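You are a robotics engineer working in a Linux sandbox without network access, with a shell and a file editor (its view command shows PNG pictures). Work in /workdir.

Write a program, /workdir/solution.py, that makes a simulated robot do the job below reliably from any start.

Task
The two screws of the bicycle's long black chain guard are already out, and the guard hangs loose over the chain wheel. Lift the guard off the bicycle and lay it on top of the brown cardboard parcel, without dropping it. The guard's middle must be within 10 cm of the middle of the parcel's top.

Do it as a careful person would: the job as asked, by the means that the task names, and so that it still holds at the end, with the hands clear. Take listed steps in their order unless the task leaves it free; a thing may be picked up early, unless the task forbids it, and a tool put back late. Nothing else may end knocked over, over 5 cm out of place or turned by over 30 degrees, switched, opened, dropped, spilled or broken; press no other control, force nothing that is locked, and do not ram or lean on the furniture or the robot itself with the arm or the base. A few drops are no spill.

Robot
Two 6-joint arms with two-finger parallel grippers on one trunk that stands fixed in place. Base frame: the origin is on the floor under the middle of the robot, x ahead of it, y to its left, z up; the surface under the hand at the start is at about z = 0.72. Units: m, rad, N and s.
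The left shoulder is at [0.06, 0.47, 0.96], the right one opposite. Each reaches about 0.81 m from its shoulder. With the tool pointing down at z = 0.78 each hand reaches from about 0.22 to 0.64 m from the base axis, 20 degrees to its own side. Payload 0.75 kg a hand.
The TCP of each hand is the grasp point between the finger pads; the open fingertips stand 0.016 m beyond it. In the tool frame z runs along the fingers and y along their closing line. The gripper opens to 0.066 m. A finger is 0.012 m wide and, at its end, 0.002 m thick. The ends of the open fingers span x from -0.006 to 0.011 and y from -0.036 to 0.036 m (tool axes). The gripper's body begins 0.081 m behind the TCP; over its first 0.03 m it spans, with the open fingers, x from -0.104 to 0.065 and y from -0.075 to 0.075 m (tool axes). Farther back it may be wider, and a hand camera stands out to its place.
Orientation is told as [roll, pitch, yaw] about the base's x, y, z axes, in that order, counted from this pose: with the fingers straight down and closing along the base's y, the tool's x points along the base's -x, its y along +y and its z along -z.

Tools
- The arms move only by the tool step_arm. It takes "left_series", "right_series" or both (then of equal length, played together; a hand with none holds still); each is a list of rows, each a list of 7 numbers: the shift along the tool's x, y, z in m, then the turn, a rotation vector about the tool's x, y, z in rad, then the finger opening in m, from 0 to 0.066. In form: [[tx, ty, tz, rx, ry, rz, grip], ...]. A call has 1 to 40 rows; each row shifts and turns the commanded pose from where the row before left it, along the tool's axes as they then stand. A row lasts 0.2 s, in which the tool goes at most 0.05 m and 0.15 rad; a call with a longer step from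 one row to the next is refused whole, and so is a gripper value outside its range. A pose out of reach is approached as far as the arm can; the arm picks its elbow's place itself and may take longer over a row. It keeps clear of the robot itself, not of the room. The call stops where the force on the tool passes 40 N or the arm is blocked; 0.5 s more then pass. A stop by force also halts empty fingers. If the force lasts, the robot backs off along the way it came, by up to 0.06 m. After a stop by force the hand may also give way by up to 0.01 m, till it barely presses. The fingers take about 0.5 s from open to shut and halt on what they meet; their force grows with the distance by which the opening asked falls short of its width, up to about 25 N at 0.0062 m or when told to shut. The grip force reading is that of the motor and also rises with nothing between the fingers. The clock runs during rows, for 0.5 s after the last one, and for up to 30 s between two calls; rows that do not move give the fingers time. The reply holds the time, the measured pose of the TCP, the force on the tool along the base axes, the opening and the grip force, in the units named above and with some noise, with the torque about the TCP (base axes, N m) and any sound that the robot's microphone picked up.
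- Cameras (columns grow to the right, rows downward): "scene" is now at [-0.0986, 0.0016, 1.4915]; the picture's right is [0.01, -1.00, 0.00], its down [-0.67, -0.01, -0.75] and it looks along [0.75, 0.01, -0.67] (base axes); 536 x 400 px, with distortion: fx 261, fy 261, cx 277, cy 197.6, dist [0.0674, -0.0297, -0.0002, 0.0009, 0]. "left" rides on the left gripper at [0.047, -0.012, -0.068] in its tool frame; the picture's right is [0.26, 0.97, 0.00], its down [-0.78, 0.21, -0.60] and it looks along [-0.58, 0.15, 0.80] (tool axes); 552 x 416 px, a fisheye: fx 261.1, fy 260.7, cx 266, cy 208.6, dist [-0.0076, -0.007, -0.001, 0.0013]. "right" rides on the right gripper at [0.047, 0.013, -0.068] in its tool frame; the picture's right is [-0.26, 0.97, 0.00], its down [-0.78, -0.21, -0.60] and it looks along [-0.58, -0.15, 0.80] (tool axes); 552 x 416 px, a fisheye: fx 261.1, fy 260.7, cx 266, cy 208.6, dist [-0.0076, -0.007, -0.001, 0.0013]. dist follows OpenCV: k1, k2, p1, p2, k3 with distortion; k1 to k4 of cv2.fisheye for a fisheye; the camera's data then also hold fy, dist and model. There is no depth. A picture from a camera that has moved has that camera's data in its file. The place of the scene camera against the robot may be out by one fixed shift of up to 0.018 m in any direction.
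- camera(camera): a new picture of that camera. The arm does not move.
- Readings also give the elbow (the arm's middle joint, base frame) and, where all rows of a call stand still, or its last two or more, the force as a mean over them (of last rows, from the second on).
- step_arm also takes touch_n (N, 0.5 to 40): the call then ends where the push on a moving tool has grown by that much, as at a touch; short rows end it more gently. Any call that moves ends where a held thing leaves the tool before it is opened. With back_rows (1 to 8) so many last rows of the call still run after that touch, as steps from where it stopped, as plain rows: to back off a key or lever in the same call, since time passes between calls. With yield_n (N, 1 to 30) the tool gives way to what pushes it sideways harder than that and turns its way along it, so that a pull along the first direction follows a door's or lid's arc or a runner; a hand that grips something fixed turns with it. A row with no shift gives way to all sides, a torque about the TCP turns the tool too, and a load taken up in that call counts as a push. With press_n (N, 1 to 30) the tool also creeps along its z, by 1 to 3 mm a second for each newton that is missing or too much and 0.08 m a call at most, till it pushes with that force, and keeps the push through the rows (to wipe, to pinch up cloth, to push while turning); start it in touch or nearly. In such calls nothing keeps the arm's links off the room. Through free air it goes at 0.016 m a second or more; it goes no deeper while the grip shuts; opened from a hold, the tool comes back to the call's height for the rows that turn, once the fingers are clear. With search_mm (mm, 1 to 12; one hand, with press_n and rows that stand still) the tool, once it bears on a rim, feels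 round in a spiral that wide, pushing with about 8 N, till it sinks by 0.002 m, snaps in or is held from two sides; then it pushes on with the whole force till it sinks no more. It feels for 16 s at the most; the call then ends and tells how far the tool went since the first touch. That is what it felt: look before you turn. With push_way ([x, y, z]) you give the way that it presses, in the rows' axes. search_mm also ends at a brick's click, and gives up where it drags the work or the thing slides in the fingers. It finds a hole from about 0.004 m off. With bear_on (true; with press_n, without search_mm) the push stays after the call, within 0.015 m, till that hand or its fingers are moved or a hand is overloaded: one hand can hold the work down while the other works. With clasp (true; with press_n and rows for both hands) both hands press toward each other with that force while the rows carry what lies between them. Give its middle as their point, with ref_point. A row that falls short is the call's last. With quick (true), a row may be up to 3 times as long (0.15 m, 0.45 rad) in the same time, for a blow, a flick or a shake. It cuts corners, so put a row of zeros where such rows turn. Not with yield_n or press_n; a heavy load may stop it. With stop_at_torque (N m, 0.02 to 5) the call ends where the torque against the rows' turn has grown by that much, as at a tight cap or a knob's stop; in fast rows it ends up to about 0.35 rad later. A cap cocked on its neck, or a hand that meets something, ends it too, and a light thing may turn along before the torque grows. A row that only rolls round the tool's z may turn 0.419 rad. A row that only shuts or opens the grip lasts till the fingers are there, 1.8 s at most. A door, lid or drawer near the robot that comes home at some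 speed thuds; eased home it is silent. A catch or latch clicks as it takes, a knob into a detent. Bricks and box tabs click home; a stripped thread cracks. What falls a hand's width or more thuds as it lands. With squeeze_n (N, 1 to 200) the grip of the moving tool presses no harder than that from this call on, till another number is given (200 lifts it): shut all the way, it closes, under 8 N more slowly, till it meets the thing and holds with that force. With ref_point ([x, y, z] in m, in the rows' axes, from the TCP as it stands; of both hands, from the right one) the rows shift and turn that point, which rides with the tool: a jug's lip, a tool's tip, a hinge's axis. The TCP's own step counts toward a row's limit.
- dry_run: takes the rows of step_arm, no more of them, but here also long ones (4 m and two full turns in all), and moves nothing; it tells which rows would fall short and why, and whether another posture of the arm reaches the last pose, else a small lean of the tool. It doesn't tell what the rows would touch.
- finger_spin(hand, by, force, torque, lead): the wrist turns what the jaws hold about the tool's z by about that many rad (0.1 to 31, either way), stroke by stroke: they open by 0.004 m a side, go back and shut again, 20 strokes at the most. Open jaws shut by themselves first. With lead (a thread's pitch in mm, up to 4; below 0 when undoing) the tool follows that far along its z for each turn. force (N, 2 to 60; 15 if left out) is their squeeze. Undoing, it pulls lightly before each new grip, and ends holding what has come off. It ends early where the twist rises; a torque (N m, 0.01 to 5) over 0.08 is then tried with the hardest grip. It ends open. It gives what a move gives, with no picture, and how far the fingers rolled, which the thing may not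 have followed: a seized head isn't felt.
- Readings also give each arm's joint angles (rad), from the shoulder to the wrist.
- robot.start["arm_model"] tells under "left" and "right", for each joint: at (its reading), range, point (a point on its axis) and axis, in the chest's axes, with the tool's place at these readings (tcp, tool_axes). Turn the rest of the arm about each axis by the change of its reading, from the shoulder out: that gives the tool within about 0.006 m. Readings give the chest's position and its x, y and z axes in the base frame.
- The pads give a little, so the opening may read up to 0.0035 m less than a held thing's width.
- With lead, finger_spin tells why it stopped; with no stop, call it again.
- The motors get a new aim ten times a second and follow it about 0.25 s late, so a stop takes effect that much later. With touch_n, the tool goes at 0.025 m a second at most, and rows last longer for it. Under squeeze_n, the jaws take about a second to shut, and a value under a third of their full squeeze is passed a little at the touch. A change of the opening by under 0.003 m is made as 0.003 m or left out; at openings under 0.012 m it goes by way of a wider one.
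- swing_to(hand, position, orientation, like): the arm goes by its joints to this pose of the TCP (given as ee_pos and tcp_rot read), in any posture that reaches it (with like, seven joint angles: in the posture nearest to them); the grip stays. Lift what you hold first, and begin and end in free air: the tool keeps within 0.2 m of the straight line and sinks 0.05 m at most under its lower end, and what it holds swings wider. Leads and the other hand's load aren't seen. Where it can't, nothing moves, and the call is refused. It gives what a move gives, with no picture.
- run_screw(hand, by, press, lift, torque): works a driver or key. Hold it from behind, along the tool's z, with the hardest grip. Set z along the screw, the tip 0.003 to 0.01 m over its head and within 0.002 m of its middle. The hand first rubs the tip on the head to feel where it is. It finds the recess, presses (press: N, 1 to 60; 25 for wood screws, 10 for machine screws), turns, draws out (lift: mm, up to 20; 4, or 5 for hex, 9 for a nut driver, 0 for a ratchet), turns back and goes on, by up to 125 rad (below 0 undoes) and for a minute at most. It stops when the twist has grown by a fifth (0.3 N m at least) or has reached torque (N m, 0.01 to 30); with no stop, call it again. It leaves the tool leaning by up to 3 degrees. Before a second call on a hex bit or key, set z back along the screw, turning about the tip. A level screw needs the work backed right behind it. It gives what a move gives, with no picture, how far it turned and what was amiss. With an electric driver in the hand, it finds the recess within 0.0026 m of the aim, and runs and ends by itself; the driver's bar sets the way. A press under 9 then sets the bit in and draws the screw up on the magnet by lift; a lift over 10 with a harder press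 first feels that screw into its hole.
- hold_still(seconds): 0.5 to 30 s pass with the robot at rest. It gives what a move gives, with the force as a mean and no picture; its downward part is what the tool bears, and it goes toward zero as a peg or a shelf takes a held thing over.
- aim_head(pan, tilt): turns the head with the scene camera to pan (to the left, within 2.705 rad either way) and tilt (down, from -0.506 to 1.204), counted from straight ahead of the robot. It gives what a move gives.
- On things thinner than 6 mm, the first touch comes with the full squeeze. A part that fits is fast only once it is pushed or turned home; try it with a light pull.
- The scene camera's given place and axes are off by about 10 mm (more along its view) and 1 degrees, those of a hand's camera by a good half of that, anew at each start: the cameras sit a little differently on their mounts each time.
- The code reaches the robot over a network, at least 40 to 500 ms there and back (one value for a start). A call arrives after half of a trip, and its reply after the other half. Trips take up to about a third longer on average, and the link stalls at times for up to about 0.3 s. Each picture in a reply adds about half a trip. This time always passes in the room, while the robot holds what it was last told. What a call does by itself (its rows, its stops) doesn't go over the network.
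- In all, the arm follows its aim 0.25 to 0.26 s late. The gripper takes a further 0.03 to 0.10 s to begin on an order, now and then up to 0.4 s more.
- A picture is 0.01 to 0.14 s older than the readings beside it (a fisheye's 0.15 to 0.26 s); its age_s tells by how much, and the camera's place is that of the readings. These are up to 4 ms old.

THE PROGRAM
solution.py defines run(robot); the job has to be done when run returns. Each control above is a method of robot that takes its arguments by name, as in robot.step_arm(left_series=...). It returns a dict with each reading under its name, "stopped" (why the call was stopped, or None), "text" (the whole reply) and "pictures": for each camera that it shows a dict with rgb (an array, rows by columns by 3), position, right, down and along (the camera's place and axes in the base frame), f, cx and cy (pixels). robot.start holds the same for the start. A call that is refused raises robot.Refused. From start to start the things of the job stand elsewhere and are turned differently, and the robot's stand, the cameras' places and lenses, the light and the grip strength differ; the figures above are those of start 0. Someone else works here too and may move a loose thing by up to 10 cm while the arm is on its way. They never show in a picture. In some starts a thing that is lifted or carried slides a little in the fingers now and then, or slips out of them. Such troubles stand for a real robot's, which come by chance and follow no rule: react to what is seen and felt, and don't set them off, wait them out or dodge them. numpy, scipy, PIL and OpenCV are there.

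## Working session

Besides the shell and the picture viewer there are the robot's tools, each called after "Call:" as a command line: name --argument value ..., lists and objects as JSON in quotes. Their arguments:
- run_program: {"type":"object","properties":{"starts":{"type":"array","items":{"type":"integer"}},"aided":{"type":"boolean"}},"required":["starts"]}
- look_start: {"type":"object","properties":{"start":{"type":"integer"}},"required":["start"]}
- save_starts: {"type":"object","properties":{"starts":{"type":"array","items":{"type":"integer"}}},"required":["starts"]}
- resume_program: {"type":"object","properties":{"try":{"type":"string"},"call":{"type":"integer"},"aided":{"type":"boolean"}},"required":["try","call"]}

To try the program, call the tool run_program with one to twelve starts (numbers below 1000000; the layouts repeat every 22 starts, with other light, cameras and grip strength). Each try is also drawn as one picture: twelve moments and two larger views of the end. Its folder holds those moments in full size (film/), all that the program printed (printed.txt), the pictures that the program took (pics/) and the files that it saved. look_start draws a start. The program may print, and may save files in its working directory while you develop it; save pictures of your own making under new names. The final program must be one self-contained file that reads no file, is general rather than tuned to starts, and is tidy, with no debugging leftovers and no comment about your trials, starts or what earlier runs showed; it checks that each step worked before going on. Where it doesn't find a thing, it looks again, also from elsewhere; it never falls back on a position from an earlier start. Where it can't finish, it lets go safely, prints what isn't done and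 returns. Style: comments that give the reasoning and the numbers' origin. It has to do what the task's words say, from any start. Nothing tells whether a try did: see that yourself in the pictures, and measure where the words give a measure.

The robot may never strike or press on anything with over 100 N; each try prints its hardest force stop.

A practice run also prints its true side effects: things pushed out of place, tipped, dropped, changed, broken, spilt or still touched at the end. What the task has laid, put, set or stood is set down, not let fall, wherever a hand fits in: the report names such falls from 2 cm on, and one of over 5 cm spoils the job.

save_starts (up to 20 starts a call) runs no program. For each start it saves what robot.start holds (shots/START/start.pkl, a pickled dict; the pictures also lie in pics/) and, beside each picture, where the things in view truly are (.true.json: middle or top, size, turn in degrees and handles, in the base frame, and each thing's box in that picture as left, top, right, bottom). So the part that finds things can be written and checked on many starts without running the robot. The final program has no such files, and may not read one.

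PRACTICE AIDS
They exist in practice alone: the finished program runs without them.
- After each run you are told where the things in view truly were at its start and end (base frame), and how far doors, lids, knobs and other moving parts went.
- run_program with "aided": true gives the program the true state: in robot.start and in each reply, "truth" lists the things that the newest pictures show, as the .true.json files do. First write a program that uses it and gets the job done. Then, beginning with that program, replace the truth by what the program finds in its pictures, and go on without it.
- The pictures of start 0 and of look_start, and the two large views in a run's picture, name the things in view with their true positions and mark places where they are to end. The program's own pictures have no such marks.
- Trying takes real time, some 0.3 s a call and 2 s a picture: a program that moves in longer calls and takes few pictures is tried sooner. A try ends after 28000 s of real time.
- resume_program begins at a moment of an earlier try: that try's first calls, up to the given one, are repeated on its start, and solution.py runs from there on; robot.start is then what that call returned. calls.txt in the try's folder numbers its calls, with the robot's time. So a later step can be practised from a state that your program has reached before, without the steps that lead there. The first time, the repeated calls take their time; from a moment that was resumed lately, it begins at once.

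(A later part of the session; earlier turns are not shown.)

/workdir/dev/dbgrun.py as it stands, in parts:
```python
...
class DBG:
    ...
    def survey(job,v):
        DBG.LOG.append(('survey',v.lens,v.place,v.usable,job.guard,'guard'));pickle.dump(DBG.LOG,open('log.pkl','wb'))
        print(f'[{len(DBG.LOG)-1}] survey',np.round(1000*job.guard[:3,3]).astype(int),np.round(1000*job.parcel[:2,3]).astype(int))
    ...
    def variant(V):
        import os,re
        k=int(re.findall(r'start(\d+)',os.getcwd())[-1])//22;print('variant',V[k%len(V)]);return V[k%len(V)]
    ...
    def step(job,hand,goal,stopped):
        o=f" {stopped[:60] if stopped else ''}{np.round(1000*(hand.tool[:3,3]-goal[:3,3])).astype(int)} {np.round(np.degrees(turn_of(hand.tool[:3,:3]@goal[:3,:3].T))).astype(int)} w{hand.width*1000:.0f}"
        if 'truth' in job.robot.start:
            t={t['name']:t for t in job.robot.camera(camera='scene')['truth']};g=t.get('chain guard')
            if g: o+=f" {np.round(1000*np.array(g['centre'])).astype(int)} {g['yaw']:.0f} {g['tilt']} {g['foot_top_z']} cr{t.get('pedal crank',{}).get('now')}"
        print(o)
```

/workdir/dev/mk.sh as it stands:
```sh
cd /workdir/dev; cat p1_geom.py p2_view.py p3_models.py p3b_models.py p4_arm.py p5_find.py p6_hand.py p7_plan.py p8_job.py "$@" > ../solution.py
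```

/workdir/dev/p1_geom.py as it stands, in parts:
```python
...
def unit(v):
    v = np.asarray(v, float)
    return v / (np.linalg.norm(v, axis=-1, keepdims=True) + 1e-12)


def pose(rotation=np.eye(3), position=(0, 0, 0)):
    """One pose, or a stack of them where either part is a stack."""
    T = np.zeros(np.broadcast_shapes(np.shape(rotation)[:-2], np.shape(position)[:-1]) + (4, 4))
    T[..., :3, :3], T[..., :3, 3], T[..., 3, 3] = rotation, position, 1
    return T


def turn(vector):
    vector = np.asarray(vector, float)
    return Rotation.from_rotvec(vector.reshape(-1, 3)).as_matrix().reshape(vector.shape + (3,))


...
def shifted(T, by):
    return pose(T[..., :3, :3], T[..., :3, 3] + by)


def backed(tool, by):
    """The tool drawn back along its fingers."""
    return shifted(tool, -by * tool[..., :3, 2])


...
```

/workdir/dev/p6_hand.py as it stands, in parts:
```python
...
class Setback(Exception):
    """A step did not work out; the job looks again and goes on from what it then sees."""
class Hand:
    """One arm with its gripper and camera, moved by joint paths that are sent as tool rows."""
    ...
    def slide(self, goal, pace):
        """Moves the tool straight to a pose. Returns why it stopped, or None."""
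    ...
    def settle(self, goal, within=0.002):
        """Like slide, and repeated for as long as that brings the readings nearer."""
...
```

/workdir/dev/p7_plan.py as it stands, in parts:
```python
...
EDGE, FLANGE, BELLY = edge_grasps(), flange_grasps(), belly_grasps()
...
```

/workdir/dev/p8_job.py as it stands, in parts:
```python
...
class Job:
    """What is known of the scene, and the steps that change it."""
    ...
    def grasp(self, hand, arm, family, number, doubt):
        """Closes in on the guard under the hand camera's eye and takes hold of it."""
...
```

Call:
run_program --starts '[9,31,53,75,34]' --aided true

```text
start 9: the program ran to its end; ended at 38 s after 24 calls; force stops 1, the hardest at 40 N; side effects: chain guard is still touched; picture: runs/030_start9/film.png
truly, at the start (base frame, m): chain guard middle [0.705, 0.223, 1.022], turned -92.0 degrees; parcel middle [0.556, -0.077, 0.795], turned -148.0 degrees; stand catch middle [0.68, 0.631, 1.092], turned to -0.0 degrees (shut 0.0, open 90.0); rear guard bracket middle [0.699, 0.337, 1.11], turned to 0.0 degrees (shut 0.0, open 0.0); front wheel middle [0.722, -0.521, 1.063], turned to -0.6 degrees (shut 0.0, open 360.0); rear sprocket middle [0.715, 0.597, 1.112], turned to -2.3 degrees (shut 0.0, open 360.0); right pedal middle [0.612, 0.232, 0.942], turned to 0.0 degrees (shut 0.0, open 360.0)
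truly, at the end (base frame, m): chain guard middle [0.706, 0.224, 1.023], turned -93.0 degrees; parcel middle [0.556, -0.077, 0.795], turned -148.0 degrees; rear brake stirrup middle [0.759, 0.242, 1.053], slid to -0.0 (shut 0.0, open 0.004); pedal crank middle [0.749, 0.097, 1.058], turned to -4.1 degrees (shut 0.0, open 360.0); rear guard bracket middle [0.7, 0.337, 1.11], turned to -0.0 degrees (shut 0.0, open 0.0); right pedal middle [0.612, 0.225, 0.935], turned to 0.0 degrees (shut 0.0, open 360.0); left pedal middle [0.911, -0.031, 1.181], turned to 0.0 degrees (shut 0.0, open 360.0); long brake rod middle [0.739, -0.085, 1.269], slid to -0.0 (shut -0.001, open 0.005); bicycle middle [0.762, 0.324, 1.34], turned -90.0 degrees; rear sprocket middle [0.715, 0.597, 1.113], turned to -9.7 degrees (shut 0.0, open 360.0); rear wheel middle [0.762, 0.597, 1.113], turned to 0.0 degrees (shut 0.0, open 360.0); pliers handle middle [0.837, 0.336, 0.729], turned to -0.0 degrees (shut -13.0, open 22.0); combination pliers middle [0.865, 0.344, 0.728], turned -90.0 degrees; stand catch middle [0.68, 0.631, 1.092], turned to -0.0 degrees (shut 0.0, open 90.0); bicycle stand middle [0.761, 0.58, 0.887], turned to -0.0 degrees (shut 0.0, open 72.0); front wheel middle [0.722, -0.521, 1.063], turned to -0.6 degrees (shut 0.0, open 360.0)
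truly, parts that move: stand catch turns from 0 (shut) to 90 (open) degrees: -0 at the start, -0 to -0 on the way, -0 at the end; rear guard bracket turns from 0 (shut) to 0 (open) degrees: 0 at the start, 0 to 0 on the way, -0 at the end; front wheel turns from 0 (shut) to 360 (open) degrees: -0.6 at the start, -0.6 to -0.6 on the way, -0.6 at the end; rear sprocket turns from 0 (shut) to 360 (open) degrees: -2.3 at the start, -9.7 to -2.3 on the way, -9.7 at the end; right pedal turns from 0 (shut) to 360 (open) degrees: 0 at the start, 0 to 0 on the way, 0 at the end; rear brake stirrup slides from 0 (shut) to 4 (open) mm: -0 at the start, -0 to -0 on the way, -0 at the end; pedal crank turns from 0 (shut) to 360 (open) degrees: -1 at the start, -4.1 to -1 on the way, -4.1 at the end; rear wheel turns from 0 (shut) to 360 (open) degrees: 0 at the start, 0 to 0 on the way, 0 at the end
[0] survey [ 706  228 1031] [567 -78]
variant (200, 1, 0, 0)
 [0 0 0] [0 0 0] w41 [ 705  223 1021] -92 107 [0.865, 1.178] cr-1.9
 [ -1   0 -22] [0 4 1] w38 [ 706  224 1022] -92 108 [0.867, 1.178] cr-3.9
 out of reach[ -1   1 -47] [-7  3  1] w38 [ 706  224 1023] -93 108 [0.867, 1.178] cr-4.0

start 31: the program ran to its end; ended at 37 s after 22 calls; force stops 3, the hardest at 40 N; side effects: chain guard is still touched; picture: runs/030_start31/film.png
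truly, at the start (base frame, m): chain guard middle [0.705, 0.223, 1.022], turned -92.0 degrees; parcel middle [0.556, -0.077, 0.795], turned -148.0 degrees; stand catch middle [0.68, 0.631, 1.092], turned to -0.0 degrees (shut 0.0, open 90.0); rear guard bracket middle [0.699, 0.337, 1.11], turned to 0.0 degrees (shut 0.0, open 0.0); front wheel middle [0.722, -0.521, 1.063], turned to -0.6 degrees (shut 0.0, open 360.0); rear sprocket middle [0.715, 0.597, 1.112], turned to -2.3 degrees (shut 0.0, open 360.0); right pedal middle [0.612, 0.232, 0.942], turned to 0.0 degrees (shut 0.0, open 360.0)
truly, at the end (base frame, m): chain guard middle [0.706, 0.224, 1.021], turned -92.0 degrees; parcel middle [0.556, -0.077, 0.795], turned -148.0 degrees; rear brake stirrup middle [0.76, 0.242, 1.053], slid to -0.0 (shut 0.0, open 0.004); pedal crank middle [0.749, 0.097, 1.058], turned to -3.5 degrees (shut 0.0, open 360.0); right pedal middle [0.612, 0.227, 0.936], turned to 0.0 degrees (shut 0.0, open 360.0); left pedal middle [0.911, -0.033, 1.18], turned to 0.0 degrees (shut 0.0, open 360.0); long brake rod middle [0.739, -0.085, 1.269], slid to -0.0 (shut -0.001, open 0.005); bicycle middle [0.762, 0.324, 1.34], turned -90.0 degrees; rear sprocket middle [0.715, 0.597, 1.112], turned to -8.4 degrees (shut 0.0, open 360.0); rear wheel middle [0.762, 0.597, 1.112], turned to 0.0 degrees (shut 0.0, open 360.0); pliers handle middle [0.837, 0.336, 0.729], turned to -0.0 degrees (shut -13.0, open 22.0); combination pliers middle [0.865, 0.344, 0.728], turned -90.0 degrees; stand catch middle [0.68, 0.631, 1.092], turned to -0.0 degrees (shut 0.0, open 90.0); bicycle stand middle [0.761, 0.58, 0.887], turned to -0.0 degrees (shut 0.0, open 72.0); front wheel middle [0.722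, -0.521, 1.063], turned to -0.6 degrees (shut 0.0, open 360.0); brown rag middle [0.724, 0.464, 0.735], its own corners [[0.773, 0.485, 0.721], [0.755, 0.565, 0.72], [0.701, 0.48, 0.721], [0.784, 0.413, 0.722]], 25% lying open
truly, parts that move: stand catch turns from 0 (shut) to 90 (open) degrees: -0 at the start, -0 to -0 on the way, -0 at the end; rear guard bracket turns from 0 (shut) to 0 (open) degrees: 0 at the start, 0 to 0 on the way, -0 at the end; front wheel turns from 0 (shut) to 360 (open) degrees: -0.6 at the start, -0.6 to -0.6 on the way, -0.6 at the end; rear sprocket turns from 0 (shut) to 360 (open) degrees: -2.3 at the start, -8.4 to -2.3 on the way, -8.4 at the end; right pedal turns from 0 (shut) to 360 (open) degrees: 0 at the start, 0 to 0 on the way, 0 at the end; rear brake stirrup slides from 0 (shut) to 4 (open) mm: -0 at the start, -0 to -0 on the way, -0 at the end; pedal crank turns from 0 (shut) to 360 (open) degrees: -1 at the start, -3.5 to -1 on the way, -3.5 at the end; rear wheel turns from 0 (shut) to 360 (open) degrees: 0 at the start, 0 to 0 on the way, 0 at the end
[0] survey [ 704  224 1022] [558 -82]
variant (200, 1, 0.005, 0)
 [0 0 0] [0 0 0] w41 [ 705  223 1021] -92 107 [0.865, 1.178] cr-1.8
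 stopped in row 8 (left hand): the force on the tool passed i[ -5  -2 -24] [-2  5  2] w38 [ 706  224 1021] -92 107 [0.865, 1.178] cr-3.5

start 53: the program ran to its end; ended at 39 s after 24 calls; force stops 1, the hardest at 40 N; side effects: chain guard is still touched; picture: runs/030_start53/film.png
truly, at the start (base frame, m): chain guard middle [0.705, 0.223, 1.022], turned -92.0 degrees; parcel middle [0.556, -0.077, 0.795], turned -148.0 degrees; stand catch middle [0.68, 0.631, 1.092], turned to -0.0 degrees (shut 0.0, open 90.0); rear guard bracket middle [0.699, 0.337, 1.11], turned to 0.0 degrees (shut 0.0, open 0.0); front wheel middle [0.722, -0.521, 1.063], turned to -0.6 degrees (shut 0.0, open 360.0); rear sprocket middle [0.715, 0.597, 1.112], turned to -2.3 degrees (shut 0.0, open 360.0); right pedal middle [0.612, 0.232, 0.942], turned to 0.0 degrees (shut 0.0, open 360.0)
truly, at the end (base frame, m): chain guard middle [0.706, 0.223, 1.022], turned -92.0 degrees; parcel middle [0.556, -0.077, 0.795], turned -148.0 degrees; rear brake stirrup middle [0.76, 0.242, 1.053], slid to -0.0 (shut 0.0, open 0.004); pedal crank middle [0.749, 0.097, 1.058], turned to -1.7 degrees (shut 0.0, open 360.0); rear guard bracket middle [0.7, 0.337, 1.111], turned to -0.0 degrees (shut 0.0, open 0.0); right pedal middle [0.613, 0.23, 0.941], turned to 0.0 degrees (shut 0.0, open 360.0); left pedal middle [0.912, -0.036, 1.176], turned to 0.0 degrees (shut 0.0, open 360.0); long brake rod middle [0.74, -0.085, 1.269], slid to -0.0 (shut -0.001, open 0.005); bicycle middle [0.763, 0.324, 1.34], turned -90.0 degrees; rear sprocket middle [0.715, 0.597, 1.113], turned to -4.2 degrees (shut 0.0, open 360.0); rear wheel middle [0.762, 0.597, 1.113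], turned to 0.0 degrees (shut 0.0, open 360.0); pliers handle middle [0.837, 0.336, 0.729], turned to -0.0 degrees (shut -13.0, open 22.0); combination pliers middle [0.865, 0.344, 0.728], turned -90.0 degrees; stand catch middle [0.681, 0.631, 1.092], turned to -0.0 degrees (shut 0.0, open 90.0); front wheel middle [0.722, -0.521, 1.063], turned to -0.6 degrees (shut 0.0, open 360.0); bicycle stand middle [0.761, 0.58, 0.887], turned to -0.0 degrees (shut 0.0, open 72.0)
truly, parts that move: stand catch turns from 0 (shut) to 90 (open) degrees: -0 at the start, -0 to -0 on the way, -0 at the end; rear guard bracket turns from 0 (shut) to 0 (open) degrees: 0 at the start, 0 to 0 on the way, -0 at the end; front wheel turns from 0 (shut) to 360 (open) degrees: -0.6 at the start, -0.6 to -0.6 on the way, -0.6 at the end; rear sprocket turns from 0 (shut) to 360 (open) degrees: -2.3 at the start, -4.2 to -2.3 on the way, -4.2 at the end; right pedal turns from 0 (shut) to 360 (open) degrees: 0 at the start, 0 to 0 on the way, 0 at the end; rear brake stirrup slides from 0 (shut) to 4 (open) mm: -0 at the start, -0 to -0 on the way, -0 at the end; pedal crank turns from 0 (shut) to 360 (open) degrees: -1 at the start, -1.7 to -1 on the way, -1.7 at the end; rear wheel turns from 0 (shut) to 360 (open) degrees: 0 at the start, 0 to 0 on the way, 0 at the end
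[0] survey [ 695  218 1015] [549 -82]
variant (12, 1, 0, 0)
 [0 0 0] [0 0 0] w41 [ 705  223 1021] -92 107 [0.865, 1.178] cr-1.3
 [ -1  -3 -18] [0 2 0] w40 [ 706  223 1022] -92 106 [0.866, 1.178] cr-1.7
 out of reach[ -1  -1 -43] [-7  2  0] w40 [ 706  223 1022] -92 106 [0.866, 1.178] cr-1.7

start 75: the program ran to its end; ended at 39 s after 23 calls; force stops 3, the hardest at 40 N; side effects: chain guard is still touched; picture: runs/030_start75/film.png
truly, at the start (base frame, m): chain guard middle [0.705, 0.223, 1.022], turned -92.0 degrees; parcel middle [0.556, -0.077, 0.795], turned -148.0 degrees; stand catch middle [0.68, 0.631, 1.092], turned to -0.0 degrees (shut 0.0, open 90.0); rear guard bracket middle [0.699, 0.337, 1.11], turned to 0.0 degrees (shut 0.0, open 0.0); front wheel middle [0.722, -0.521, 1.063], turned to -0.6 degrees (shut 0.0, open 360.0); rear sprocket middle [0.715, 0.597, 1.112], turned to -2.3 degrees (shut 0.0, open 360.0); right pedal middle [0.612, 0.232, 0.942], turned to 0.0 degrees (shut 0.0, open 360.0)
truly, at the end (base frame, m): chain guard middle [0.705, 0.224, 1.022], turned -93.0 degrees; parcel middle [0.556, -0.077, 0.795], turned -148.0 degrees; rear brake stirrup middle [0.759, 0.242, 1.053], slid to -0.0 (shut 0.0, open 0.004); pedal crank middle [0.748, 0.097, 1.058], turned to -4.9 degrees (shut 0.0, open 360.0); rear guard bracket middle [0.699, 0.337, 1.11], turned to -0.0 degrees (shut 0.0, open 0.0); right pedal middle [0.612, 0.224, 0.933], turned to 0.0 degrees (shut 0.0, open 360.0); left pedal middle [0.91, -0.03, 1.183], turned to 0.0 degrees (shut 0.0, open 360.0); long brake rod middle [0.737, -0.085, 1.269], slid to -0.0 (shut -0.001, open 0.005); bicycle middle [0.76, 0.324,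 1.339], turned -90.0 degrees; rear sprocket middle [0.714, 0.597, 1.112], turned to -11.7 degrees (shut 0.0, open 360.0); rear wheel middle [0.761, 0.597, 1.112], turned to 0.0 degrees (shut 0.0, open 360.0); pliers handle middle [0.837, 0.336, 0.729], turned to -0.0 degrees (shut -13.0, open 22.0); combination pliers middle [0.865, 0.344, 0.728], turned -90.0 degrees; stand catch middle [0.679, 0.631, 1.092], turned to -0.0 degrees (shut 0.0, open 90.0); bicycle stand middle [0.761, 0.58, 0.887], turned to -0.0 degrees (shut 0.0, open 72.0); front wheel middle [0.721, -0.521, 1.062], turned to -0.6 degrees (shut 0.0, open 360.0)
truly, parts that move: stand catch turns from 0 (shut) to 90 (open) degrees: -0 at the start, -0 to -0 on the way, -0 at the end; rear guard bracket turns from 0 (shut) to 0 (open) degrees: 0 at the start, 0 to 0 on the way, -0 at the end; front wheel turns from 0 (shut) to 360 (open) degrees: -0.6 at the start, -0.6 to -0.6 on the way, -0.6 at the end; rear sprocket turns from 0 (shut) to 360 (open) degrees: -2.3 at the start, -11.7 to -2.3 on the way, -11.7 at the end; right pedal turns from 0 (shut) to 360 (open) degrees: 0 at the start, 0 to 0 on the way, 0 at the end; rear brake stirrup slides from 0 (shut) to 4 (open) mm: -0 at the start, -0 to -0 on the way, -0 at the end; pedal crank turns from 0 (shut) to 360 (open) degrees: -1 at the start, -4.9 to -1 on the way, -4.9 at the end; rear wheel turns from 0 (shut) to 360 (open) degrees: 0 at the start, 0 to 0 on the way, 0 at the end
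[0] survey [ 708  228 1029] [560 -71]
variant (200, 0, 0, 8)
 [0 0 0] [0 0 0] w41 [ 705  223 1021] -92 107 [0.865, 1.178] cr-1.7
 stopped in row 9 (left hand): the force on the tool passed i[ -3   2 -21] [1 3 0] w36 [ 705  224 1023] -93 109 [0.868, 1.177] cr-4.2

start 34: the program ran to its end; ended at 53 s after 28 calls; force stops 2, the hardest at 40 N; side effects: chain guard is still touched; picture: runs/030_start34/film.png
truly, at the start (base frame, m): chain guard middle [0.555, 0.073, 1.022], turned -92.0 degrees; parcel middle [0.434, -0.14, 0.795], turned 61.0 degrees; stand catch middle [0.53, 0.481, 1.092], turned to -0.0 degrees (shut 0.0, open 90.0); rear sprocket middle [0.565, 0.447, 1.112], turned to -2.3 degrees (shut 0.0, open 360.0); rear wheel middle [0.612, 0.447, 1.112], turned to 0.0 degrees (shut 0.0, open 360.0); front wheel middle [0.572, -0.671, 1.063], turned to -0.6 degrees (shut 0.0, open 360.0); rear guard bracket middle [0.549, 0.187, 1.11], turned to 0.0 degrees (shut 0.0, open 0.0); front brake stirrup middle [0.589, -0.498, 1.407], slid to -0.0 (shut 0.0, open 0.004); long brake rod middle [0.589, -0.235, 1.269], slid to -0.0 (shut -0.001, open 0.005); bicycle stand middle [0.611, 0.43, 0.887], turned to -0.0 degrees (shut 0.0, open 72.0)
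truly, at the end (base frame, m): chain guard middle [0.557, 0.073, 1.039], turned -94.0 degrees; parcel middle [0.434, -0.14, 0.795], turned 61.0 degrees; rear brake stirrup middle [0.61, 0.092, 1.053], slid to -0.0 (shut 0.0, open 0.004); pedal crank middle [0.6, -0.053, 1.058], turned to -9.3 degrees (shut 0.0, open 360.0); rear guard bracket middle [0.55, 0.187, 1.111], turned to -0.0 degrees (shut 0.0, open 0.0); lower bell crank middle [0.589, -0.116, 1.101], turned to -0.0 degrees (shut -1.0, open 5.0); right pedal middle [0.463, 0.063, 0.924], turned to 0.0 degrees (shut 0.0, open 360.0); left pedal middle [0.762, -0.17, 1.192], turned to 0.0 degrees (shut 0.0, open 360.0); long brake rod middle [0.59, -0.235, 1.269], slid to -0.0 (shut -0.001, open 0.005); front wheel middle [0.573, -0.671, 1.063], turned to -0.6 degrees (shut 0.0, open 360.0); bicycle middle [0.614, 0.174, 1.34], turned -90.0 degrees; front brake stirrup middle [0.591, -0.498, 1.407], slid to -0.0 (shut 0.0, open 0.004); rear sprocket middle [0.566, 0.447, 1.113], turned to -22.2 degrees (shut 0.0, open 360.0); upper bell crank middle [0.592, -0.375, 1.423], turned to -0.0 degrees (shut -3.0, open 15.0); rear wheel middle [0.613, 0.447, 1.113], turned to 0.0 degrees (shut 0.0, open 360.0); pliers handle middle [0.687, 0.186, 0.729], turned to -0.0 degrees (shut -13.0, open 22.0)
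truly, parts that move: stand catch turns from 0 (shut) to 90 (open) degrees: -0 at the start, -0 to -0 on the way, -0 at the end; rear sprocket turns from 0 (shut) to 360 (open) degrees: -2.3 at the start, -22.3 to -2.3 on the way, -22.2 at the end; rear wheel turns from 0 (shut) to 360 (open) degrees: 0 at the start, 0 to 0 on the way, 0 at the end; front wheel turns from 0 (shut) to 360 (open) degrees: -0.6 at the start, -0.6 to -0.6 on the way, -0.6 at the end; rear guard bracket turns from 0 (shut) to 0 (open) degrees: 0 at the start, 0 to 0 on the way, -0 at the end; front brake stirrup slides from 0 (shut) to 4 (open) mm: -0 at the start, -0 to -0 on the way, -0 at the end; long brake rod slides from -1 (shut) to 5 (open) mm: -0 at the start, -0 to -0 on the way, -0 at the end; bicycle stand turns from 0 (shut) to 72 (open) degrees: -0 at the start, -0 to -0 on the way, -0 at the end
[0] survey [ 575   72 1016] [ 443 -142]
variant (200, 1, 0, 14)
 [0 0 0] [0 0 0] w40 [ 555   73 1021] -92 107 [0.865, 1.178] cr-2.3
 [ -6  -2 -10] [1 2 0] w30 [ 557   73 1038] -94 118 [0.9, 1.177] cr-9.3
 out of reach[ -6  -1 -35] [-6 -4  4] w30 [ 557   73 1038] -94 118 [0.9, 1.177] cr-9.3
```

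```bash
cd /workdir/dev; cat > e21.py <<'E'
def run(robot):
    job = Job(robot);job.survey();hand=job.hands[0];DBG.fit=lambda *a:None
    g0=hand.grip
    def stop(o):
        if o==0: raise Setback()
        g0(o)
    hand.grip=stop
    try: job.grasp(hand,hand.arms[0],EDGE,26+20,job.ROUGH)
    except Setback: pass
    T=job.guard@EDGE.tools[46];away=-job.bicycle[:3,1]
    def show(tag,goal,st): print(tag,'S' if st else '',np.round(1000*(hand.tool[:3,3]-goal[:3,3])).astype(int),'F',np.round(hand.reply['left_contact_force']).astype(int),'b',np.round(1000*hand.bias[:3]).astype(int),'s',np.round(1000*hand.slack[:3]).astype(int),f'w{hand.width*1000:.0f} q2 {hand.q[2]:.2f}')
    def lift(tag,T):
        show(tag+' at',T,None)
        for up in (.012,.025): goal=shifted(T,up*Z);show(tag,goal,hand.slide(goal,Hand.SLOW))
    def approach(T):
        g0(.058)
        for b in (.04,.022,0): hand.settle(backed(T,b))
    g0(.046);lift('open',T)
    hand.slide(backed(T,.04),Hand.SLOW);F=shifted(T,.07*away);approach(F);lift('free',F)
    approach(T);g0(0);lift('shut',T);DBG.step(job,hand,T,None)
E
sh mk.sh dbgrun.py e21.py
```

```text
(no output)
```

Call:
run_program --starts '[9]' --aided true

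```text
start 9: the program ran to its end; ended at 68 s after 39 calls; force stops 1, the hardest at 40 N; side effects: chain guard is still touched; picture: runs/031_start9/film.png
truly, at the start (base frame, m): chain guard middle [0.705, 0.223, 1.022], turned -92.0 degrees; parcel middle [0.556, -0.077, 0.795], turned -148.0 degrees; stand catch middle [0.68, 0.631, 1.092], turned to -0.0 degrees (shut 0.0, open 90.0); rear guard bracket middle [0.699, 0.337, 1.11], turned to 0.0 degrees (shut 0.0, open 0.0); front wheel middle [0.722, -0.521, 1.063], turned to -0.6 degrees (shut 0.0, open 360.0); rear sprocket middle [0.715, 0.597, 1.112], turned to -2.3 degrees (shut 0.0, open 360.0); right pedal middle [0.612, 0.232, 0.942], turned to 0.0 degrees (shut 0.0, open 360.0)
truly, at the end (base frame, m): chain guard middle [0.706, 0.224, 1.026], turned -93.0 degrees; parcel middle [0.556, -0.077, 0.795], turned -148.0 degrees; rear brake stirrup middle [0.76, 0.242, 1.053], slid to -0.0 (shut 0.0, open 0.004); pedal crank middle [0.749, 0.097, 1.058], turned to -4.0 degrees (shut 0.0, open 360.0); right pedal middle [0.612, 0.225, 0.936], turned to 0.0 degrees (shut 0.0, open 360.0); left pedal middle [0.912, -0.032, 1.181], turned to 0.0 degrees (shut 0.0, open 360.0); long brake rod middle [0.74, -0.085, 1.269], slid to -0.0 (shut -0.001, open 0.005); bicycle middle [0.763, 0.324, 1.34], turned -90.0 degrees; rear sprocket middle [0.715, 0.597, 1.113], turned to -9.5 degrees (shut 0.0, open 360.0); rear wheel middle [0.762, 0.597, 1.113], turned to 0.0 degrees (shut 0.0, open 360.0); pliers handle middle [0.837, 0.336, 0.729], turned to -0.0 degrees (shut -13.0, open 22.0); stand catch middle [0.681, 0.631, 1.092], turned to -0.0 degrees (shut 0.0, open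 90.0); combination pliers middle [0.865, 0.344, 0.728], turned -90.0 degrees; bicycle stand middle [0.761, 0.58, 0.887], turned to -0.0 degrees (shut 0.0, open 72.0); front wheel middle [0.722, -0.521, 1.063], turned to -0.6 degrees (shut 0.0, open 360.0); brown rag middle [0.724, 0.464, 0.735], its own corners [[0.773, 0.485, 0.721], [0.755, 0.565, 0.72], [0.701, 0.48, 0.721], [0.784, 0.413, 0.722]], 25% lying open
truly, parts that move: stand catch turns from 0 (shut) to 90 (open) degrees: -0 at the start, -0 to -0 on the way, -0 at the end; rear guard bracket turns from 0 (shut) to 0 (open) degrees: 0 at the start, 0 to 0 on the way, -0 at the end; front wheel turns from 0 (shut) to 360 (open) degrees: -0.6 at the start, -0.6 to -0.6 on the way, -0.6 at the end; rear sprocket turns from 0 (shut) to 360 (open) degrees: -2.3 at the start, -9.5 to -2.3 on the way, -9.5 at the end; right pedal turns from 0 (shut) to 360 (open) degrees: 0 at the start, 0 to 0 on the way, 0 at the end; rear brake stirrup slides from 0 (shut) to 4 (open) mm: -0 at the start, -0 to -0 on the way, -0 at the end; pedal crank turns from 0 (shut) to 360 (open) degrees: -1 at the start, -4 to -1 on the way, -4 at the end; rear wheel turns from 0 (shut) to 360 (open) degrees: 0 at the start, 0 to 0 on the way, 0 at the end
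[0] survey [ 706  228 1030] [567 -78]
open at  [-1 -1  0] F [-16   4  -1] b [  0 -15  -6] s [ 2 18 -6] w46 q2 0.94
open  [-1 -1 -3] F [-24   4  -7] b [ -2 -15 -13] s [-1 18 -6] w46 q2 0.90
open  [-1 -2 -9] F [-28   7 -11] b [ -3 -26  -9] s [-2 18 -6] w47 q2 0.83
free at  [0 0 1] F [-16   6  -3] b [ -1 -18   3] s [ 2 18 -6] w58 q2 1.36
free  [ 1 -1 -3] F [ 2  0 -8] b [ -3 -25   8] s [  2 -18  -6] w58 q2 1.33
free  [ 0 -1  0] F [ 1 -1 -7] b [ -2 -27   8] s [ -2 -18  -6] w58 q2 1.30
shut at  [0 0 1] F [-17   6  -1] b [  1 -25  10] s [ 2 18 -6] w41 q2 0.94
shut  [  0   0 -10] F [-28   8  -9] b [  0 -30   3] s [-1 18 -6] w40 q2 0.90
shut  [ -2   0 -18] F [-20   9 -14] b [ -3  -6 -16] s [  1 -18  -6] w38 q2 0.86
 [-2  0  7] [1 2 0] w38 [ 706  224 1026] -93 109 [0.873, 1.178] cr-4.0
```

```bash
cd /workdir/dev; cat > e22.py <<'E'
def run(robot):
    job = Job(robot);job.survey();hand=job.hands[0];far=job.guard[0,3]>.65
    sq,pitch,k=DBG.variant([(200,0,46),(200,8,46),(15,0,46),(200,0,52+22)] if far else [(200,0,44)])
    DBG.fit=lambda *a:None;g0=hand.grip;hand.grip=lambda o:g0(o,sq if o==0 else 200)
    job.grasp(hand,hand.arms[0],EDGE,k,job.ROUGH);G=job.guard;T=hand.tool
    away=-job.bicycle[:3,1];up=unit(Z-G[2,2]*G[:3,2])
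    for h,out in ((.015,0),(.03,0),(.045,0),(.06,0),(.06,.025),(.07,.07)):
        f=min(h/.06,1);goal=pose(turn(np.radians(pitch)*f*G[:3,2])@T[:3,:3],T[:3,3]+h*up+out*away)
        st=hand.slide(goal,Hand.SLOW);DBG.step(job,hand,goal,st and st[:22])
E
sh mk.sh dbgrun.py e22.py
```

```text
(no output)
```

Call:
run_program --starts '[9,31,53,75,12]' --aided true

```text
start 9: the program ran to its end; ended at 54 s after 32 calls; force stops 3, the hardest at 40 N; side effects: chain guard is still touched; picture: runs/032_start9/film.png
truly, at the start (base frame, m): chain guard middle [0.705, 0.223, 1.022], turned -92.0 degrees; parcel middle [0.556, -0.077, 0.795], turned -148.0 degrees; stand catch middle [0.68, 0.631, 1.092], turned to -0.0 degrees (shut 0.0, open 90.0); rear guard bracket middle [0.699, 0.337, 1.11], turned to 0.0 degrees (shut 0.0, open 0.0); front wheel middle [0.722, -0.521, 1.063], turned to -0.6 degrees (shut 0.0, open 360.0); rear sprocket middle [0.715, 0.597, 1.112], turned to -2.3 degrees (shut 0.0, open 360.0); right pedal middle [0.612, 0.232, 0.942], turned to 0.0 degrees (shut 0.0, open 360.0)
truly, at the end (base frame, m): chain guard middle [0.647, 0.224, 1.074], turned -92.0 degrees; parcel middle [0.556, -0.077, 0.795], turned -148.0 degrees; rear brake stirrup middle [0.759, 0.242, 1.053], slid to -0.0 (shut 0.0, open 0.004); pedal crank middle [0.748, 0.097, 1.058], turned to -32.6 degrees (shut 0.0, open 360.0); right pedal middle [0.612, 0.151, 0.888], turned to 0.0 degrees (shut 0.0, open 360.0); long brake rod middle [0.738, -0.085, 1.269], slid to -0.0 (shut -0.001, open 0.005); bicycle middle [0.762, 0.324, 1.34], turned -90.0 degrees; left pedal middle [0.911, 0.043, 1.228], turned to 0.0 degrees (shut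 0.0, open 360.0); rear sprocket middle [0.715, 0.597, 1.112], turned to -78.3 degrees (shut 0.0, open 360.0); rear wheel middle [0.762, 0.597, 1.112], turned to 0.0 degrees (shut 0.0, open 360.0); front wheel middle [0.721, -0.521, 1.062], turned to -0.6 degrees (shut 0.0, open 360.0); stand catch middle [0.68, 0.631, 1.092], turned to -0.0 degrees (shut 0.0, open 90.0)
truly, parts that move: stand catch turns from 0 (shut) to 90 (open) degrees: -0 at the start, -0 to -0 on the way, -0 at the end; rear guard bracket turns from 0 (shut) to 0 (open) degrees: 0 at the start, 0 to 0 on the way, -0 at the end; front wheel turns from 0 (shut) to 360 (open) degrees: -0.6 at the start, -0.6 to -0.6 on the way, -0.6 at the end; rear sprocket turns from 0 (shut) to 360 (open) degrees: -2.3 at the start, -78.3 to -2.3 on the way, -78.3 at the end; right pedal turns from 0 (shut) to 360 (open) degrees: 0 at the start, 0 to 0 on the way, 0 at the end; rear brake stirrup slides from 0 (shut) to 4 (open) mm: -0 at the start, -0 to -0 on the way, -0 at the end; pedal crank turns from 0 (shut) to 360 (open) degrees: -1 at the start, -32.6 to -1 on the way, -32.6 at the end; rear wheel turns from 0 (shut) to 360 (open) degrees: 0 at the start, 0 to 0 on the way, 0 at the end
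[0] survey [ 706  228 1030] [567 -78]
variant (200, 0, 46)
 [  0   1 -14] [0 2 0] w40 [ 705  224 1022] -93 108 [0.866, 1.178] cr-2.8
 [  1   2 -20] [1 2 0] w36 [ 707  225 1028] -93 112 [0.877, 1.178] cr-5.3
 [  0  -7 -18] [ 1  2 -1] w35 [ 705  218 1045] -94 115 [0.904, 1.186] cr-5.3
 [  1 -10 -18] [ 1  0 -2] w35 [ 704  218 1062] -94 117 [0.937, 1.186] cr-5.3
 stopped in row 14 (lef[  9  -4 -34] [ 3  1 -2] w31 [ 703  220 1049] -98 133 [0.922, 1.176] cr-15.0
 [  5  -1 -16] [0 2 0] w30 [ 647  224 1074] -92 130 [0.928, 1.219] cr-32.6

start 31: the program ran to its end; ended at 56 s after 29 calls; force stops 3, the hardest at 40 N; side effects: chain guard is still touched; picture: runs/032_start31/film.png
truly, at the start (base frame, m): chain guard middle [0.705, 0.223, 1.022], turned -92.0 degrees; parcel middle [0.556, -0.077, 0.795], turned -148.0 degrees; stand catch middle [0.68, 0.631, 1.092], turned to -0.0 degrees (shut 0.0, open 90.0); rear guard bracket middle [0.699, 0.337, 1.11], turned to 0.0 degrees (shut 0.0, open 0.0); front wheel middle [0.722, -0.521, 1.063], turned to -0.6 degrees (shut 0.0, open 360.0); rear sprocket middle [0.715, 0.597, 1.112], turned to -2.3 degrees (shut 0.0, open 360.0); right pedal middle [0.612, 0.232, 0.942], turned to 0.0 degrees (shut 0.0, open 360.0)
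truly, at the end (base frame, m): chain guard middle [0.641, 0.222, 1.073], turned -90.0 degrees; parcel middle [0.556, -0.077, 0.795], turned -148.0 degrees; rear brake stirrup middle [0.759, 0.242, 1.053], slid to -0.0 (shut 0.0, open 0.004); pedal crank middle [0.749, 0.097, 1.058], turned to -45.3 degrees (shut 0.0, open 360.0); right pedal middle [0.612, 0.112, 0.881], turned to 0.0 degrees (shut 0.0, open 360.0); long brake rod middle [0.739, -0.085, 1.269], slid to -0.0 (shut -0.001, open 0.005); left pedal middle [0.911, 0.082, 1.235], turned to 0.0 degrees (shut 0.0, open 360.0); bicycle middle [0.762, 0.324, 1.34], turned -90.0 degrees; rear sprocket middle [0.715, 0.597, 1.113], turned to -108.8 degrees (shut 0.0, open 360.0); rear wheel middle [0.762, 0.597, 1.112], turned to 0.0 degrees (shut 0.0, open 360.0); front wheel middle [0.722, -0.521, 1.062], turned to -0.6 degrees (shut 0.0, open 360.0); stand catch middle [0.68, 0.631, 1.092], turned to -0.0 degrees (shut 0.0, open 90.0)
truly, parts that move: stand catch turns from 0 (shut) to 90 (open) degrees: -0 at the start, -0 to -0 on the way, -0 at the end; rear guard bracket turns from 0 (shut) to 0 (open) degrees: 0 at the start, 0 to 0 on the way, -0 at the end; front wheel turns from 0 (shut) to 360 (open) degrees: -0.6 at the start, -0.6 to -0.6 on the way, -0.6 at the end; rear sprocket turns from 0 (shut) to 360 (open) degrees: -2.3 at the start, -108.8 to -2.3 on the way, -108.8 at the end; right pedal turns from 0 (shut) to 360 (open) degrees: 0 at the start, 0 to 0 on the way, 0 at the end; rear brake stirrup slides from 0 (shut) to 4 (open) mm: -0 at the start, -0 to -0 on the way, -0 at the end; pedal crank turns from 0 (shut) to 360 (open) degrees: -1 at the start, -45.3 to -1 on the way, -45.3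 at the end; rear wheel turns from 0 (shut) to 360 (open) degrees: 0 at the start, 0 to 0 on the way, 0 at the end
[0] survey [ 703  224 1023] [558 -82]
variant (200, 8, 46)
 [  2   1 -14] [1 1 0] w40 [ 705  224 1022] -93 108 [0.865, 1.178] cr-3.9
 [  4   2 -26] [1 2 0] w38 [ 706  224 1022] -93 110 [0.866, 1.177] cr-7.6
 [  6   2 -38] [2 3 0] w36 [ 707  225 1024] -94 114 [0.872, 1.177] cr-12.3
 [  6  -5 -38] [ 1  3 -1] w36 [ 706  220 1039] -94 115 [0.895, 1.183] cr-12.6
 stopped in row 15 (lef[ 13  -1 -46] [ 5  0 -2] w31 [ 705  223 1037] -99 133 [0.901, 1.174] cr-29.4
 [  4  -1 -14] [0 2 1] w30 [ 641  222 1073] -90 127 [0.913, 1.233] cr-45.3

start 53: the program ran to its end; ended at 51 s after 30 calls; force stops 0; side effects: chain guard is still touched; picture: runs/032_start53/film.png
truly, at the start (base frame, m): chain guard middle [0.705, 0.223, 1.022], turned -92.0 degrees; parcel middle [0.556, -0.077, 0.795], turned -148.0 degrees; stand catch middle [0.68, 0.631, 1.092], turned to -0.0 degrees (shut 0.0, open 90.0); rear guard bracket middle [0.699, 0.337, 1.11], turned to 0.0 degrees (shut 0.0, open 0.0); front wheel middle [0.722, -0.521, 1.063], turned to -0.6 degrees (shut 0.0, open 360.0); rear sprocket middle [0.715, 0.597, 1.112], turned to -2.3 degrees (shut 0.0, open 360.0); right pedal middle [0.612, 0.232, 0.942], turned to 0.0 degrees (shut 0.0, open 360.0)
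truly, at the end (base frame, m): chain guard middle [0.646, 0.219, 1.086], turned -97.0 degrees; parcel middle [0.556, -0.077, 0.795], turned -148.0 degrees; rear brake stirrup middle [0.759, 0.242, 1.053], slid to -0.0 (shut 0.0, open 0.004); pedal crank middle [0.749, 0.097, 1.058], turned to -1.5 degrees (shut 0.0, open 360.0); right pedal middle [0.612, 0.231, 0.941], turned to 0.0 degrees (shut 0.0, open 360.0); long brake rod middle [0.739, -0.085, 1.269], slid to -0.0 (shut -0.001, open 0.005); bicycle middle [0.762, 0.324, 1.34], turned -90.0 degrees; left pedal middle [0.911, -0.037, 1.176], turned to 0.0 degrees (shut 0.0, open 360.0); rear sprocket middle [0.715, 0.597, 1.112], turned to -3.6 degrees (shut 0.0, open 360.0); rear wheel middle [0.762, 0.597, 1.112], turned to 0.0 degrees (shut 0.0, open 360.0); front wheel middle [0.722, -0.521, 1.062], turned to -0.6 degrees (shut 0.0, open 360.0); stand catch middle [0.68, 0.631, 1.092], turned to -0.0 degrees (shut 0.0, open 90.0)
truly, parts that move: stand catch turns from 0 (shut) to 90 (open) degrees: -0 at the start, -0 to -0 on the way, -0 at the end; rear guard bracket turns from 0 (shut) to 0 (open) degrees: 0 at the start, 0 to 0 on the way, -0 at the end; front wheel turns from 0 (shut) to 360 (open) degrees: -0.6 at the start, -0.6 to -0.6 on the way, -0.6 at the end; rear sprocket turns from 0 (shut) to 360 (open) degrees: -2.3 at the start, -3.6 to -2.3 on the way, -3.6 at the end; right pedal turns from 0 (shut) to 360 (open) degrees: 0 at the start, 0 to 0 on the way, 0 at the end; rear brake stirrup slides from 0 (shut) to 4 (open) mm: -0 at the start, -0 to -0 on the way, -0 at the end; pedal crank turns from 0 (shut) to 360 (open) degrees: -1 at the start, -1.5 to -1 on the way, -1.5 at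 the end; rear wheel turns from 0 (shut) to 360 (open) degrees: 0 at the start, 0 to 0 on the way, 0 at the end
[0] survey [ 695  218 1015] [549 -82]
variant (15, 0, 46)
 [  1   1 -10] [0 1 0] w39 [ 705  223 1022] -92 107 [0.866, 1.178] cr-1.5
 [  2   1 -19] [1 2 1] w38 [ 706  225 1027] -93 109 [0.876, 1.178] cr-1.5
 [ -1  -9 -14] [ 0  2 -1] w35 [ 704  216 1045] -94 114 [0.901, 1.19] cr-1.5
 [2 1 1] [0 0 0] w33 [ 716  217 1071] -95 122 [0.893, 1.249] cr-1.5
 [1 2 3] [ 0 -1  0] w31 [ 696  220 1075] -97 127 [0.905, 1.246] cr-1.5
 [0 2 4] [0 0 0] w31 [ 646  220 1086] -97 127 [0.916, 1.256] cr-1.5

start 75: the program ran to its end; ended at 61 s after 32 calls; force stops 2, the hardest at 40 N; side effects: chain guard is still touched; picture: runs/032_start75/film.png
truly, at the start (base frame, m): chain guard middle [0.705, 0.223, 1.022], turned -92.0 degrees; parcel middle [0.556, -0.077, 0.795], turned -148.0 degrees; stand catch middle [0.68, 0.631, 1.092], turned to -0.0 degrees (shut 0.0, open 90.0); rear guard bracket middle [0.699, 0.337, 1.11], turned to 0.0 degrees (shut 0.0, open 0.0); front wheel middle [0.722, -0.521, 1.063], turned to -0.6 degrees (shut 0.0, open 360.0); rear sprocket middle [0.715, 0.597, 1.112], turned to -2.3 degrees (shut 0.0, open 360.0); right pedal middle [0.612, 0.232, 0.942], turned to 0.0 degrees (shut 0.0, open 360.0)
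truly, at the end (base frame, m): chain guard middle [0.645, 0.225, 1.094], turned -91.0 degrees; parcel middle [0.556, -0.077, 0.795], turned -148.0 degrees; rear brake stirrup middle [0.759, 0.242, 1.053], slid to -0.0 (shut 0.0, open 0.004); pedal crank middle [0.749, 0.097, 1.058], turned to -15.1 degrees (shut 0.0, open 360.0); front guard bracket middle [0.708, 0.0, 1.087], turned to 0.0 degrees (shut 0.0, open 0.0); right pedal middle [0.612, 0.199, 0.913], turned to 0.1 degrees (shut 0.0, open 360.0); long brake rod middle [0.739, -0.085, 1.269], slid to -0.0 (shut -0.001, open 0.005); bicycle middle [0.762, 0.324, 1.34], turned -90.0 degrees; left pedal middle [0.911, -0.005, 1.204], turned to 0.1 degrees (shut 0.0, open 360.0); rear sprocket middle [0.715, 0.597, 1.112], turned to -36.2 degrees (shut 0.0, open 360.0); rear wheel middle [0.762, 0.597, 1.112], turned to 0.0 degrees (shut 0.0, open 360.0); front wheel middle [0.721, -0.521, 1.062], turned to -0.6 degrees (shut 0.0, open 360.0); stand catch middle [0.68, 0.631, 1.092], turned to -0.0 degrees (shut 0.0, open 90.0)
truly, parts that move: stand catch turns from 0 (shut) to 90 (open) degrees: -0 at the start, -0 to -0 on the way, -0 at the end; rear guard bracket turns from 0 (shut) to 0 (open) degrees: 0 at the start, 0 to 0 on the way, -0 at the end; front wheel turns from 0 (shut) to 360 (open) degrees: -0.6 at the start, -0.6 to -0.6 on the way, -0.6 at the end; rear sprocket turns from 0 (shut) to 360 (open) degrees: -2.3 at the start, -36.2 to -2.3 on the way, -36.2 at the end; right pedal turns from 0 (shut) to 360 (open) degrees: 0 at the start, 0 to 0.1 on the way, 0.1 at the end; rear brake stirrup slides from 0 (shut) to 4 (open) mm: -0 at the start, -0 to -0 on the way, -0 at the end; pedal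 crank turns from 0 (shut) to 360 (open) degrees: -1 at the start, -15.1 to -1 on the way, -15.1 at the end; rear wheel turns from 0 (shut) to 360 (open) degrees: 0 at the start, 0 to 0 on the way, 0 at the end
[0] survey [ 706  228 1030] [560 -71]
variant (200, 0, 74)
 [  1   1 -14] [0 2 0] w44 [ 705  223 1022] -92 107 [0.865, 1.178] cr-2.1
 [  3   2 -25] [1 2 0] w42 [ 706  224 1022] -92 108 [0.867, 1.178] cr-3.4
 [  5   0 -32] [1 3 0] w40 [ 707  223 1029] -93 110 [0.879, 1.179] cr-3.5
 [  5  -7 -32] [ 1  3 -1] w39 [ 705  219 1043] -93 112 [0.901, 1.184] cr-3.5
 [  4  -3 -31] [ 3  1 -1] w33 [ 701  224 1051] -97 133 [0.928, 1.174] cr-14.7
 [-1  3 10] [-2  1  1] w31 [ 645  224 1094] -91 130 [0.928, 1.259] cr-15.1

start 12: the program ran to its end; ended at 49 s after 26 calls; force stops 0; side effects: chain guard is still touched; picture: runs/032_start12/film.png
truly, at the start (base frame, m): chain guard middle [0.555, 0.073, 1.022], turned -92.0 degrees; parcel middle [0.434, -0.14, 0.795], turned 61.0 degrees; stand catch middle [0.53, 0.481, 1.092], turned to -0.0 degrees (shut 0.0, open 90.0); rear sprocket middle [0.565, 0.447, 1.112], turned to -2.3 degrees (shut 0.0, open 360.0); rear wheel middle [0.612, 0.447, 1.112], turned to 0.0 degrees (shut 0.0, open 360.0); front wheel middle [0.572, -0.671, 1.063], turned to -0.6 degrees (shut 0.0, open 360.0); rear guard bracket middle [0.549, 0.187, 1.11], turned to 0.0 degrees (shut 0.0, open 0.0); long brake rod middle [0.589, -0.235, 1.269], slid to -0.0 (shut -0.001, open 0.005); upper bell crank middle [0.59, -0.375, 1.423], turned to -0.0 degrees (shut -3.0, open 15.0); bicycle stand middle [0.611, 0.43, 0.887], turned to -0.0 degrees (shut 0.0, open 72.0)
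truly, at the end (base frame, m): chain guard middle [0.489, 0.069, 1.091], turned -94.0 degrees; parcel middle [0.434, -0.14, 0.795], turned 61.0 degrees; rear guard bracket middle [0.549, 0.187, 1.11], turned to -0.0 degrees (shut 0.0, open 0.0); rear brake stirrup middle [0.609, 0.092, 1.053], slid to -0.0 (shut 0.0, open 0.004); pedal crank middle [0.599, -0.053, 1.058], turned to -7.8 degrees (shut 0.0, open 360.0); right pedal middle [0.462, 0.067, 0.927], turned to 0.0 degrees (shut 0.0, open 360.0); front guard bracket middle [0.558, -0.15, 1.087], turned to 0.0 degrees (shut 0.0, open 0.0); long brake rod middle [0.589, -0.235, 1.269], slid to -0.0 (shut -0.001, open 0.005); bicycle middle [0.612, 0.174, 1.34], turned -90.0 degrees; front wheel middle [0.572, -0.671, 1.062], turned to -0.6 degrees (shut 0.0, open 360.0); front brake stirrup middle [0.588, -0.498, 1.406], slid to -0.0 (shut 0.0, open 0.004); left pedal middle [0.761, -0.173, 1.19], turned to 0.0 degrees (shut 0.0, open 360.0); upper bell crank middle [0.59, -0.375, 1.423], turned to -0.0 degrees (shut -3.0, open 15.0); rear sprocket middle [0.565, 0.447, 1.112], turned to -18.8 degrees (shut 0.0, open 360.0); rear wheel middle [0.612, 0.447, 1.112], turned to 0.0 degrees (shut 0.0, open 360.0); stand catch middle [0.53, 0.481, 1.092], turned to -0.0 degrees (shut 0.0, open 90.0)
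truly, parts that move: stand catch turns from 0 (shut) to 90 (open) degrees: -0 at the start, -0 to -0 on the way, -0 at the end; rear sprocket turns from 0 (shut) to 360 (open) degrees: -2.3 at the start, -18.8 to -2.3 on the way, -18.8 at the end; rear wheel turns from 0 (shut) to 360 (open) degrees: 0 at the start, 0 to 0 on the way, 0 at the end; front wheel turns from 0 (shut) to 360 (open) degrees: -0.6 at the start, -0.6 to -0.6 on the way, -0.6 at the end; rear guard bracket turns from 0 (shut) to 0 (open) degrees: 0 at the start, 0 to 0 on the way, -0 at the end; long brake rod slides from -1 (shut) to 5 (open) mm: -0 at the start, -0 to -0 on the way, -0 at the end; upper bell crank turns from -3 (shut) to 15 (open) degrees: -0 at the start, -0 to -0 on the way, -0 at the end; bicycle stand turns from 0 (shut) to 72 (open) degrees: -0 at the start, -0 to -0 on the way, -0 at the end
[0] survey [ 551   68 1029] [ 424 -151]
variant (200, 0, 44)
 [  2   2 -13] [1 1 0] w39 [ 555   74 1022] -93 109 [0.866, 1.178] cr-4.3
 [  3   3 -21] [2 2 0] w36 [ 557   75 1024] -93 111 [0.871, 1.177] cr-7.8
 [-6 -6  8] [ 0 -1 -1] w30 [ 561   62 1073] -95 129 [0.918, 1.228] cr-7.8
 [1 0 3] [-1  0  0] w30 [ 562   69 1081] -94 128 [0.924, 1.238] cr-7.8
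 [1 1 3] [ 0 -1  0] w30 [ 537   70 1081] -94 129 [0.926, 1.237] cr-7.8
 [0 1 3] [0 0 0] w30 [ 489   69 1091] -94 129 [0.936, 1.245] cr-7.8
```

```bash
cd /workdir/dev; cat > e22.py <<'E'
def run(robot):
    job = Job(robot);job.survey();hand=job.hands[0];far=job.guard[0,3]>.65
    A=((6,15,0),(12,30,0),(15,45,0),(15,60,0));C=((10,10,0),(16,25,0),(18,45,0),(15,60,0));D=((4,18,4),(12,34,7),(16,50,7),(16,62,7))
    sq,S,k=DBG.variant([(15,A,46),(200,A,46),(15,C,46),(15,D,46)] if far else [(15,A,44)])
    DBG.fit=lambda *a:None;g0=hand.grip;hand.grip=lambda o:g0(o,sq if o==0 else 200)
    job.grasp(hand,hand.arms[0],EDGE,k,job.ROUGH);G=job.guard;T=hand.tool
    away=-job.bicycle[:3,1];up=unit(Z-G[2,2]*G[:3,2]);fw=job.bicycle[:3,0]
    for f,h,p,out in [(*s,0) for s in S]+[(*S[-1],.04)]:
        goal=pose(turn(-np.radians(p)*G[:3,2])@T[:3,:3],T[:3,3]+h*up/1000+f*fw/1000+out*away)
        st=hand.slide(goal,Hand.SLOW);DBG.step(job,hand,goal,st and st[:22])
E
sh mk.sh dbgrun.py e22.py
```

```text
(no output)
```

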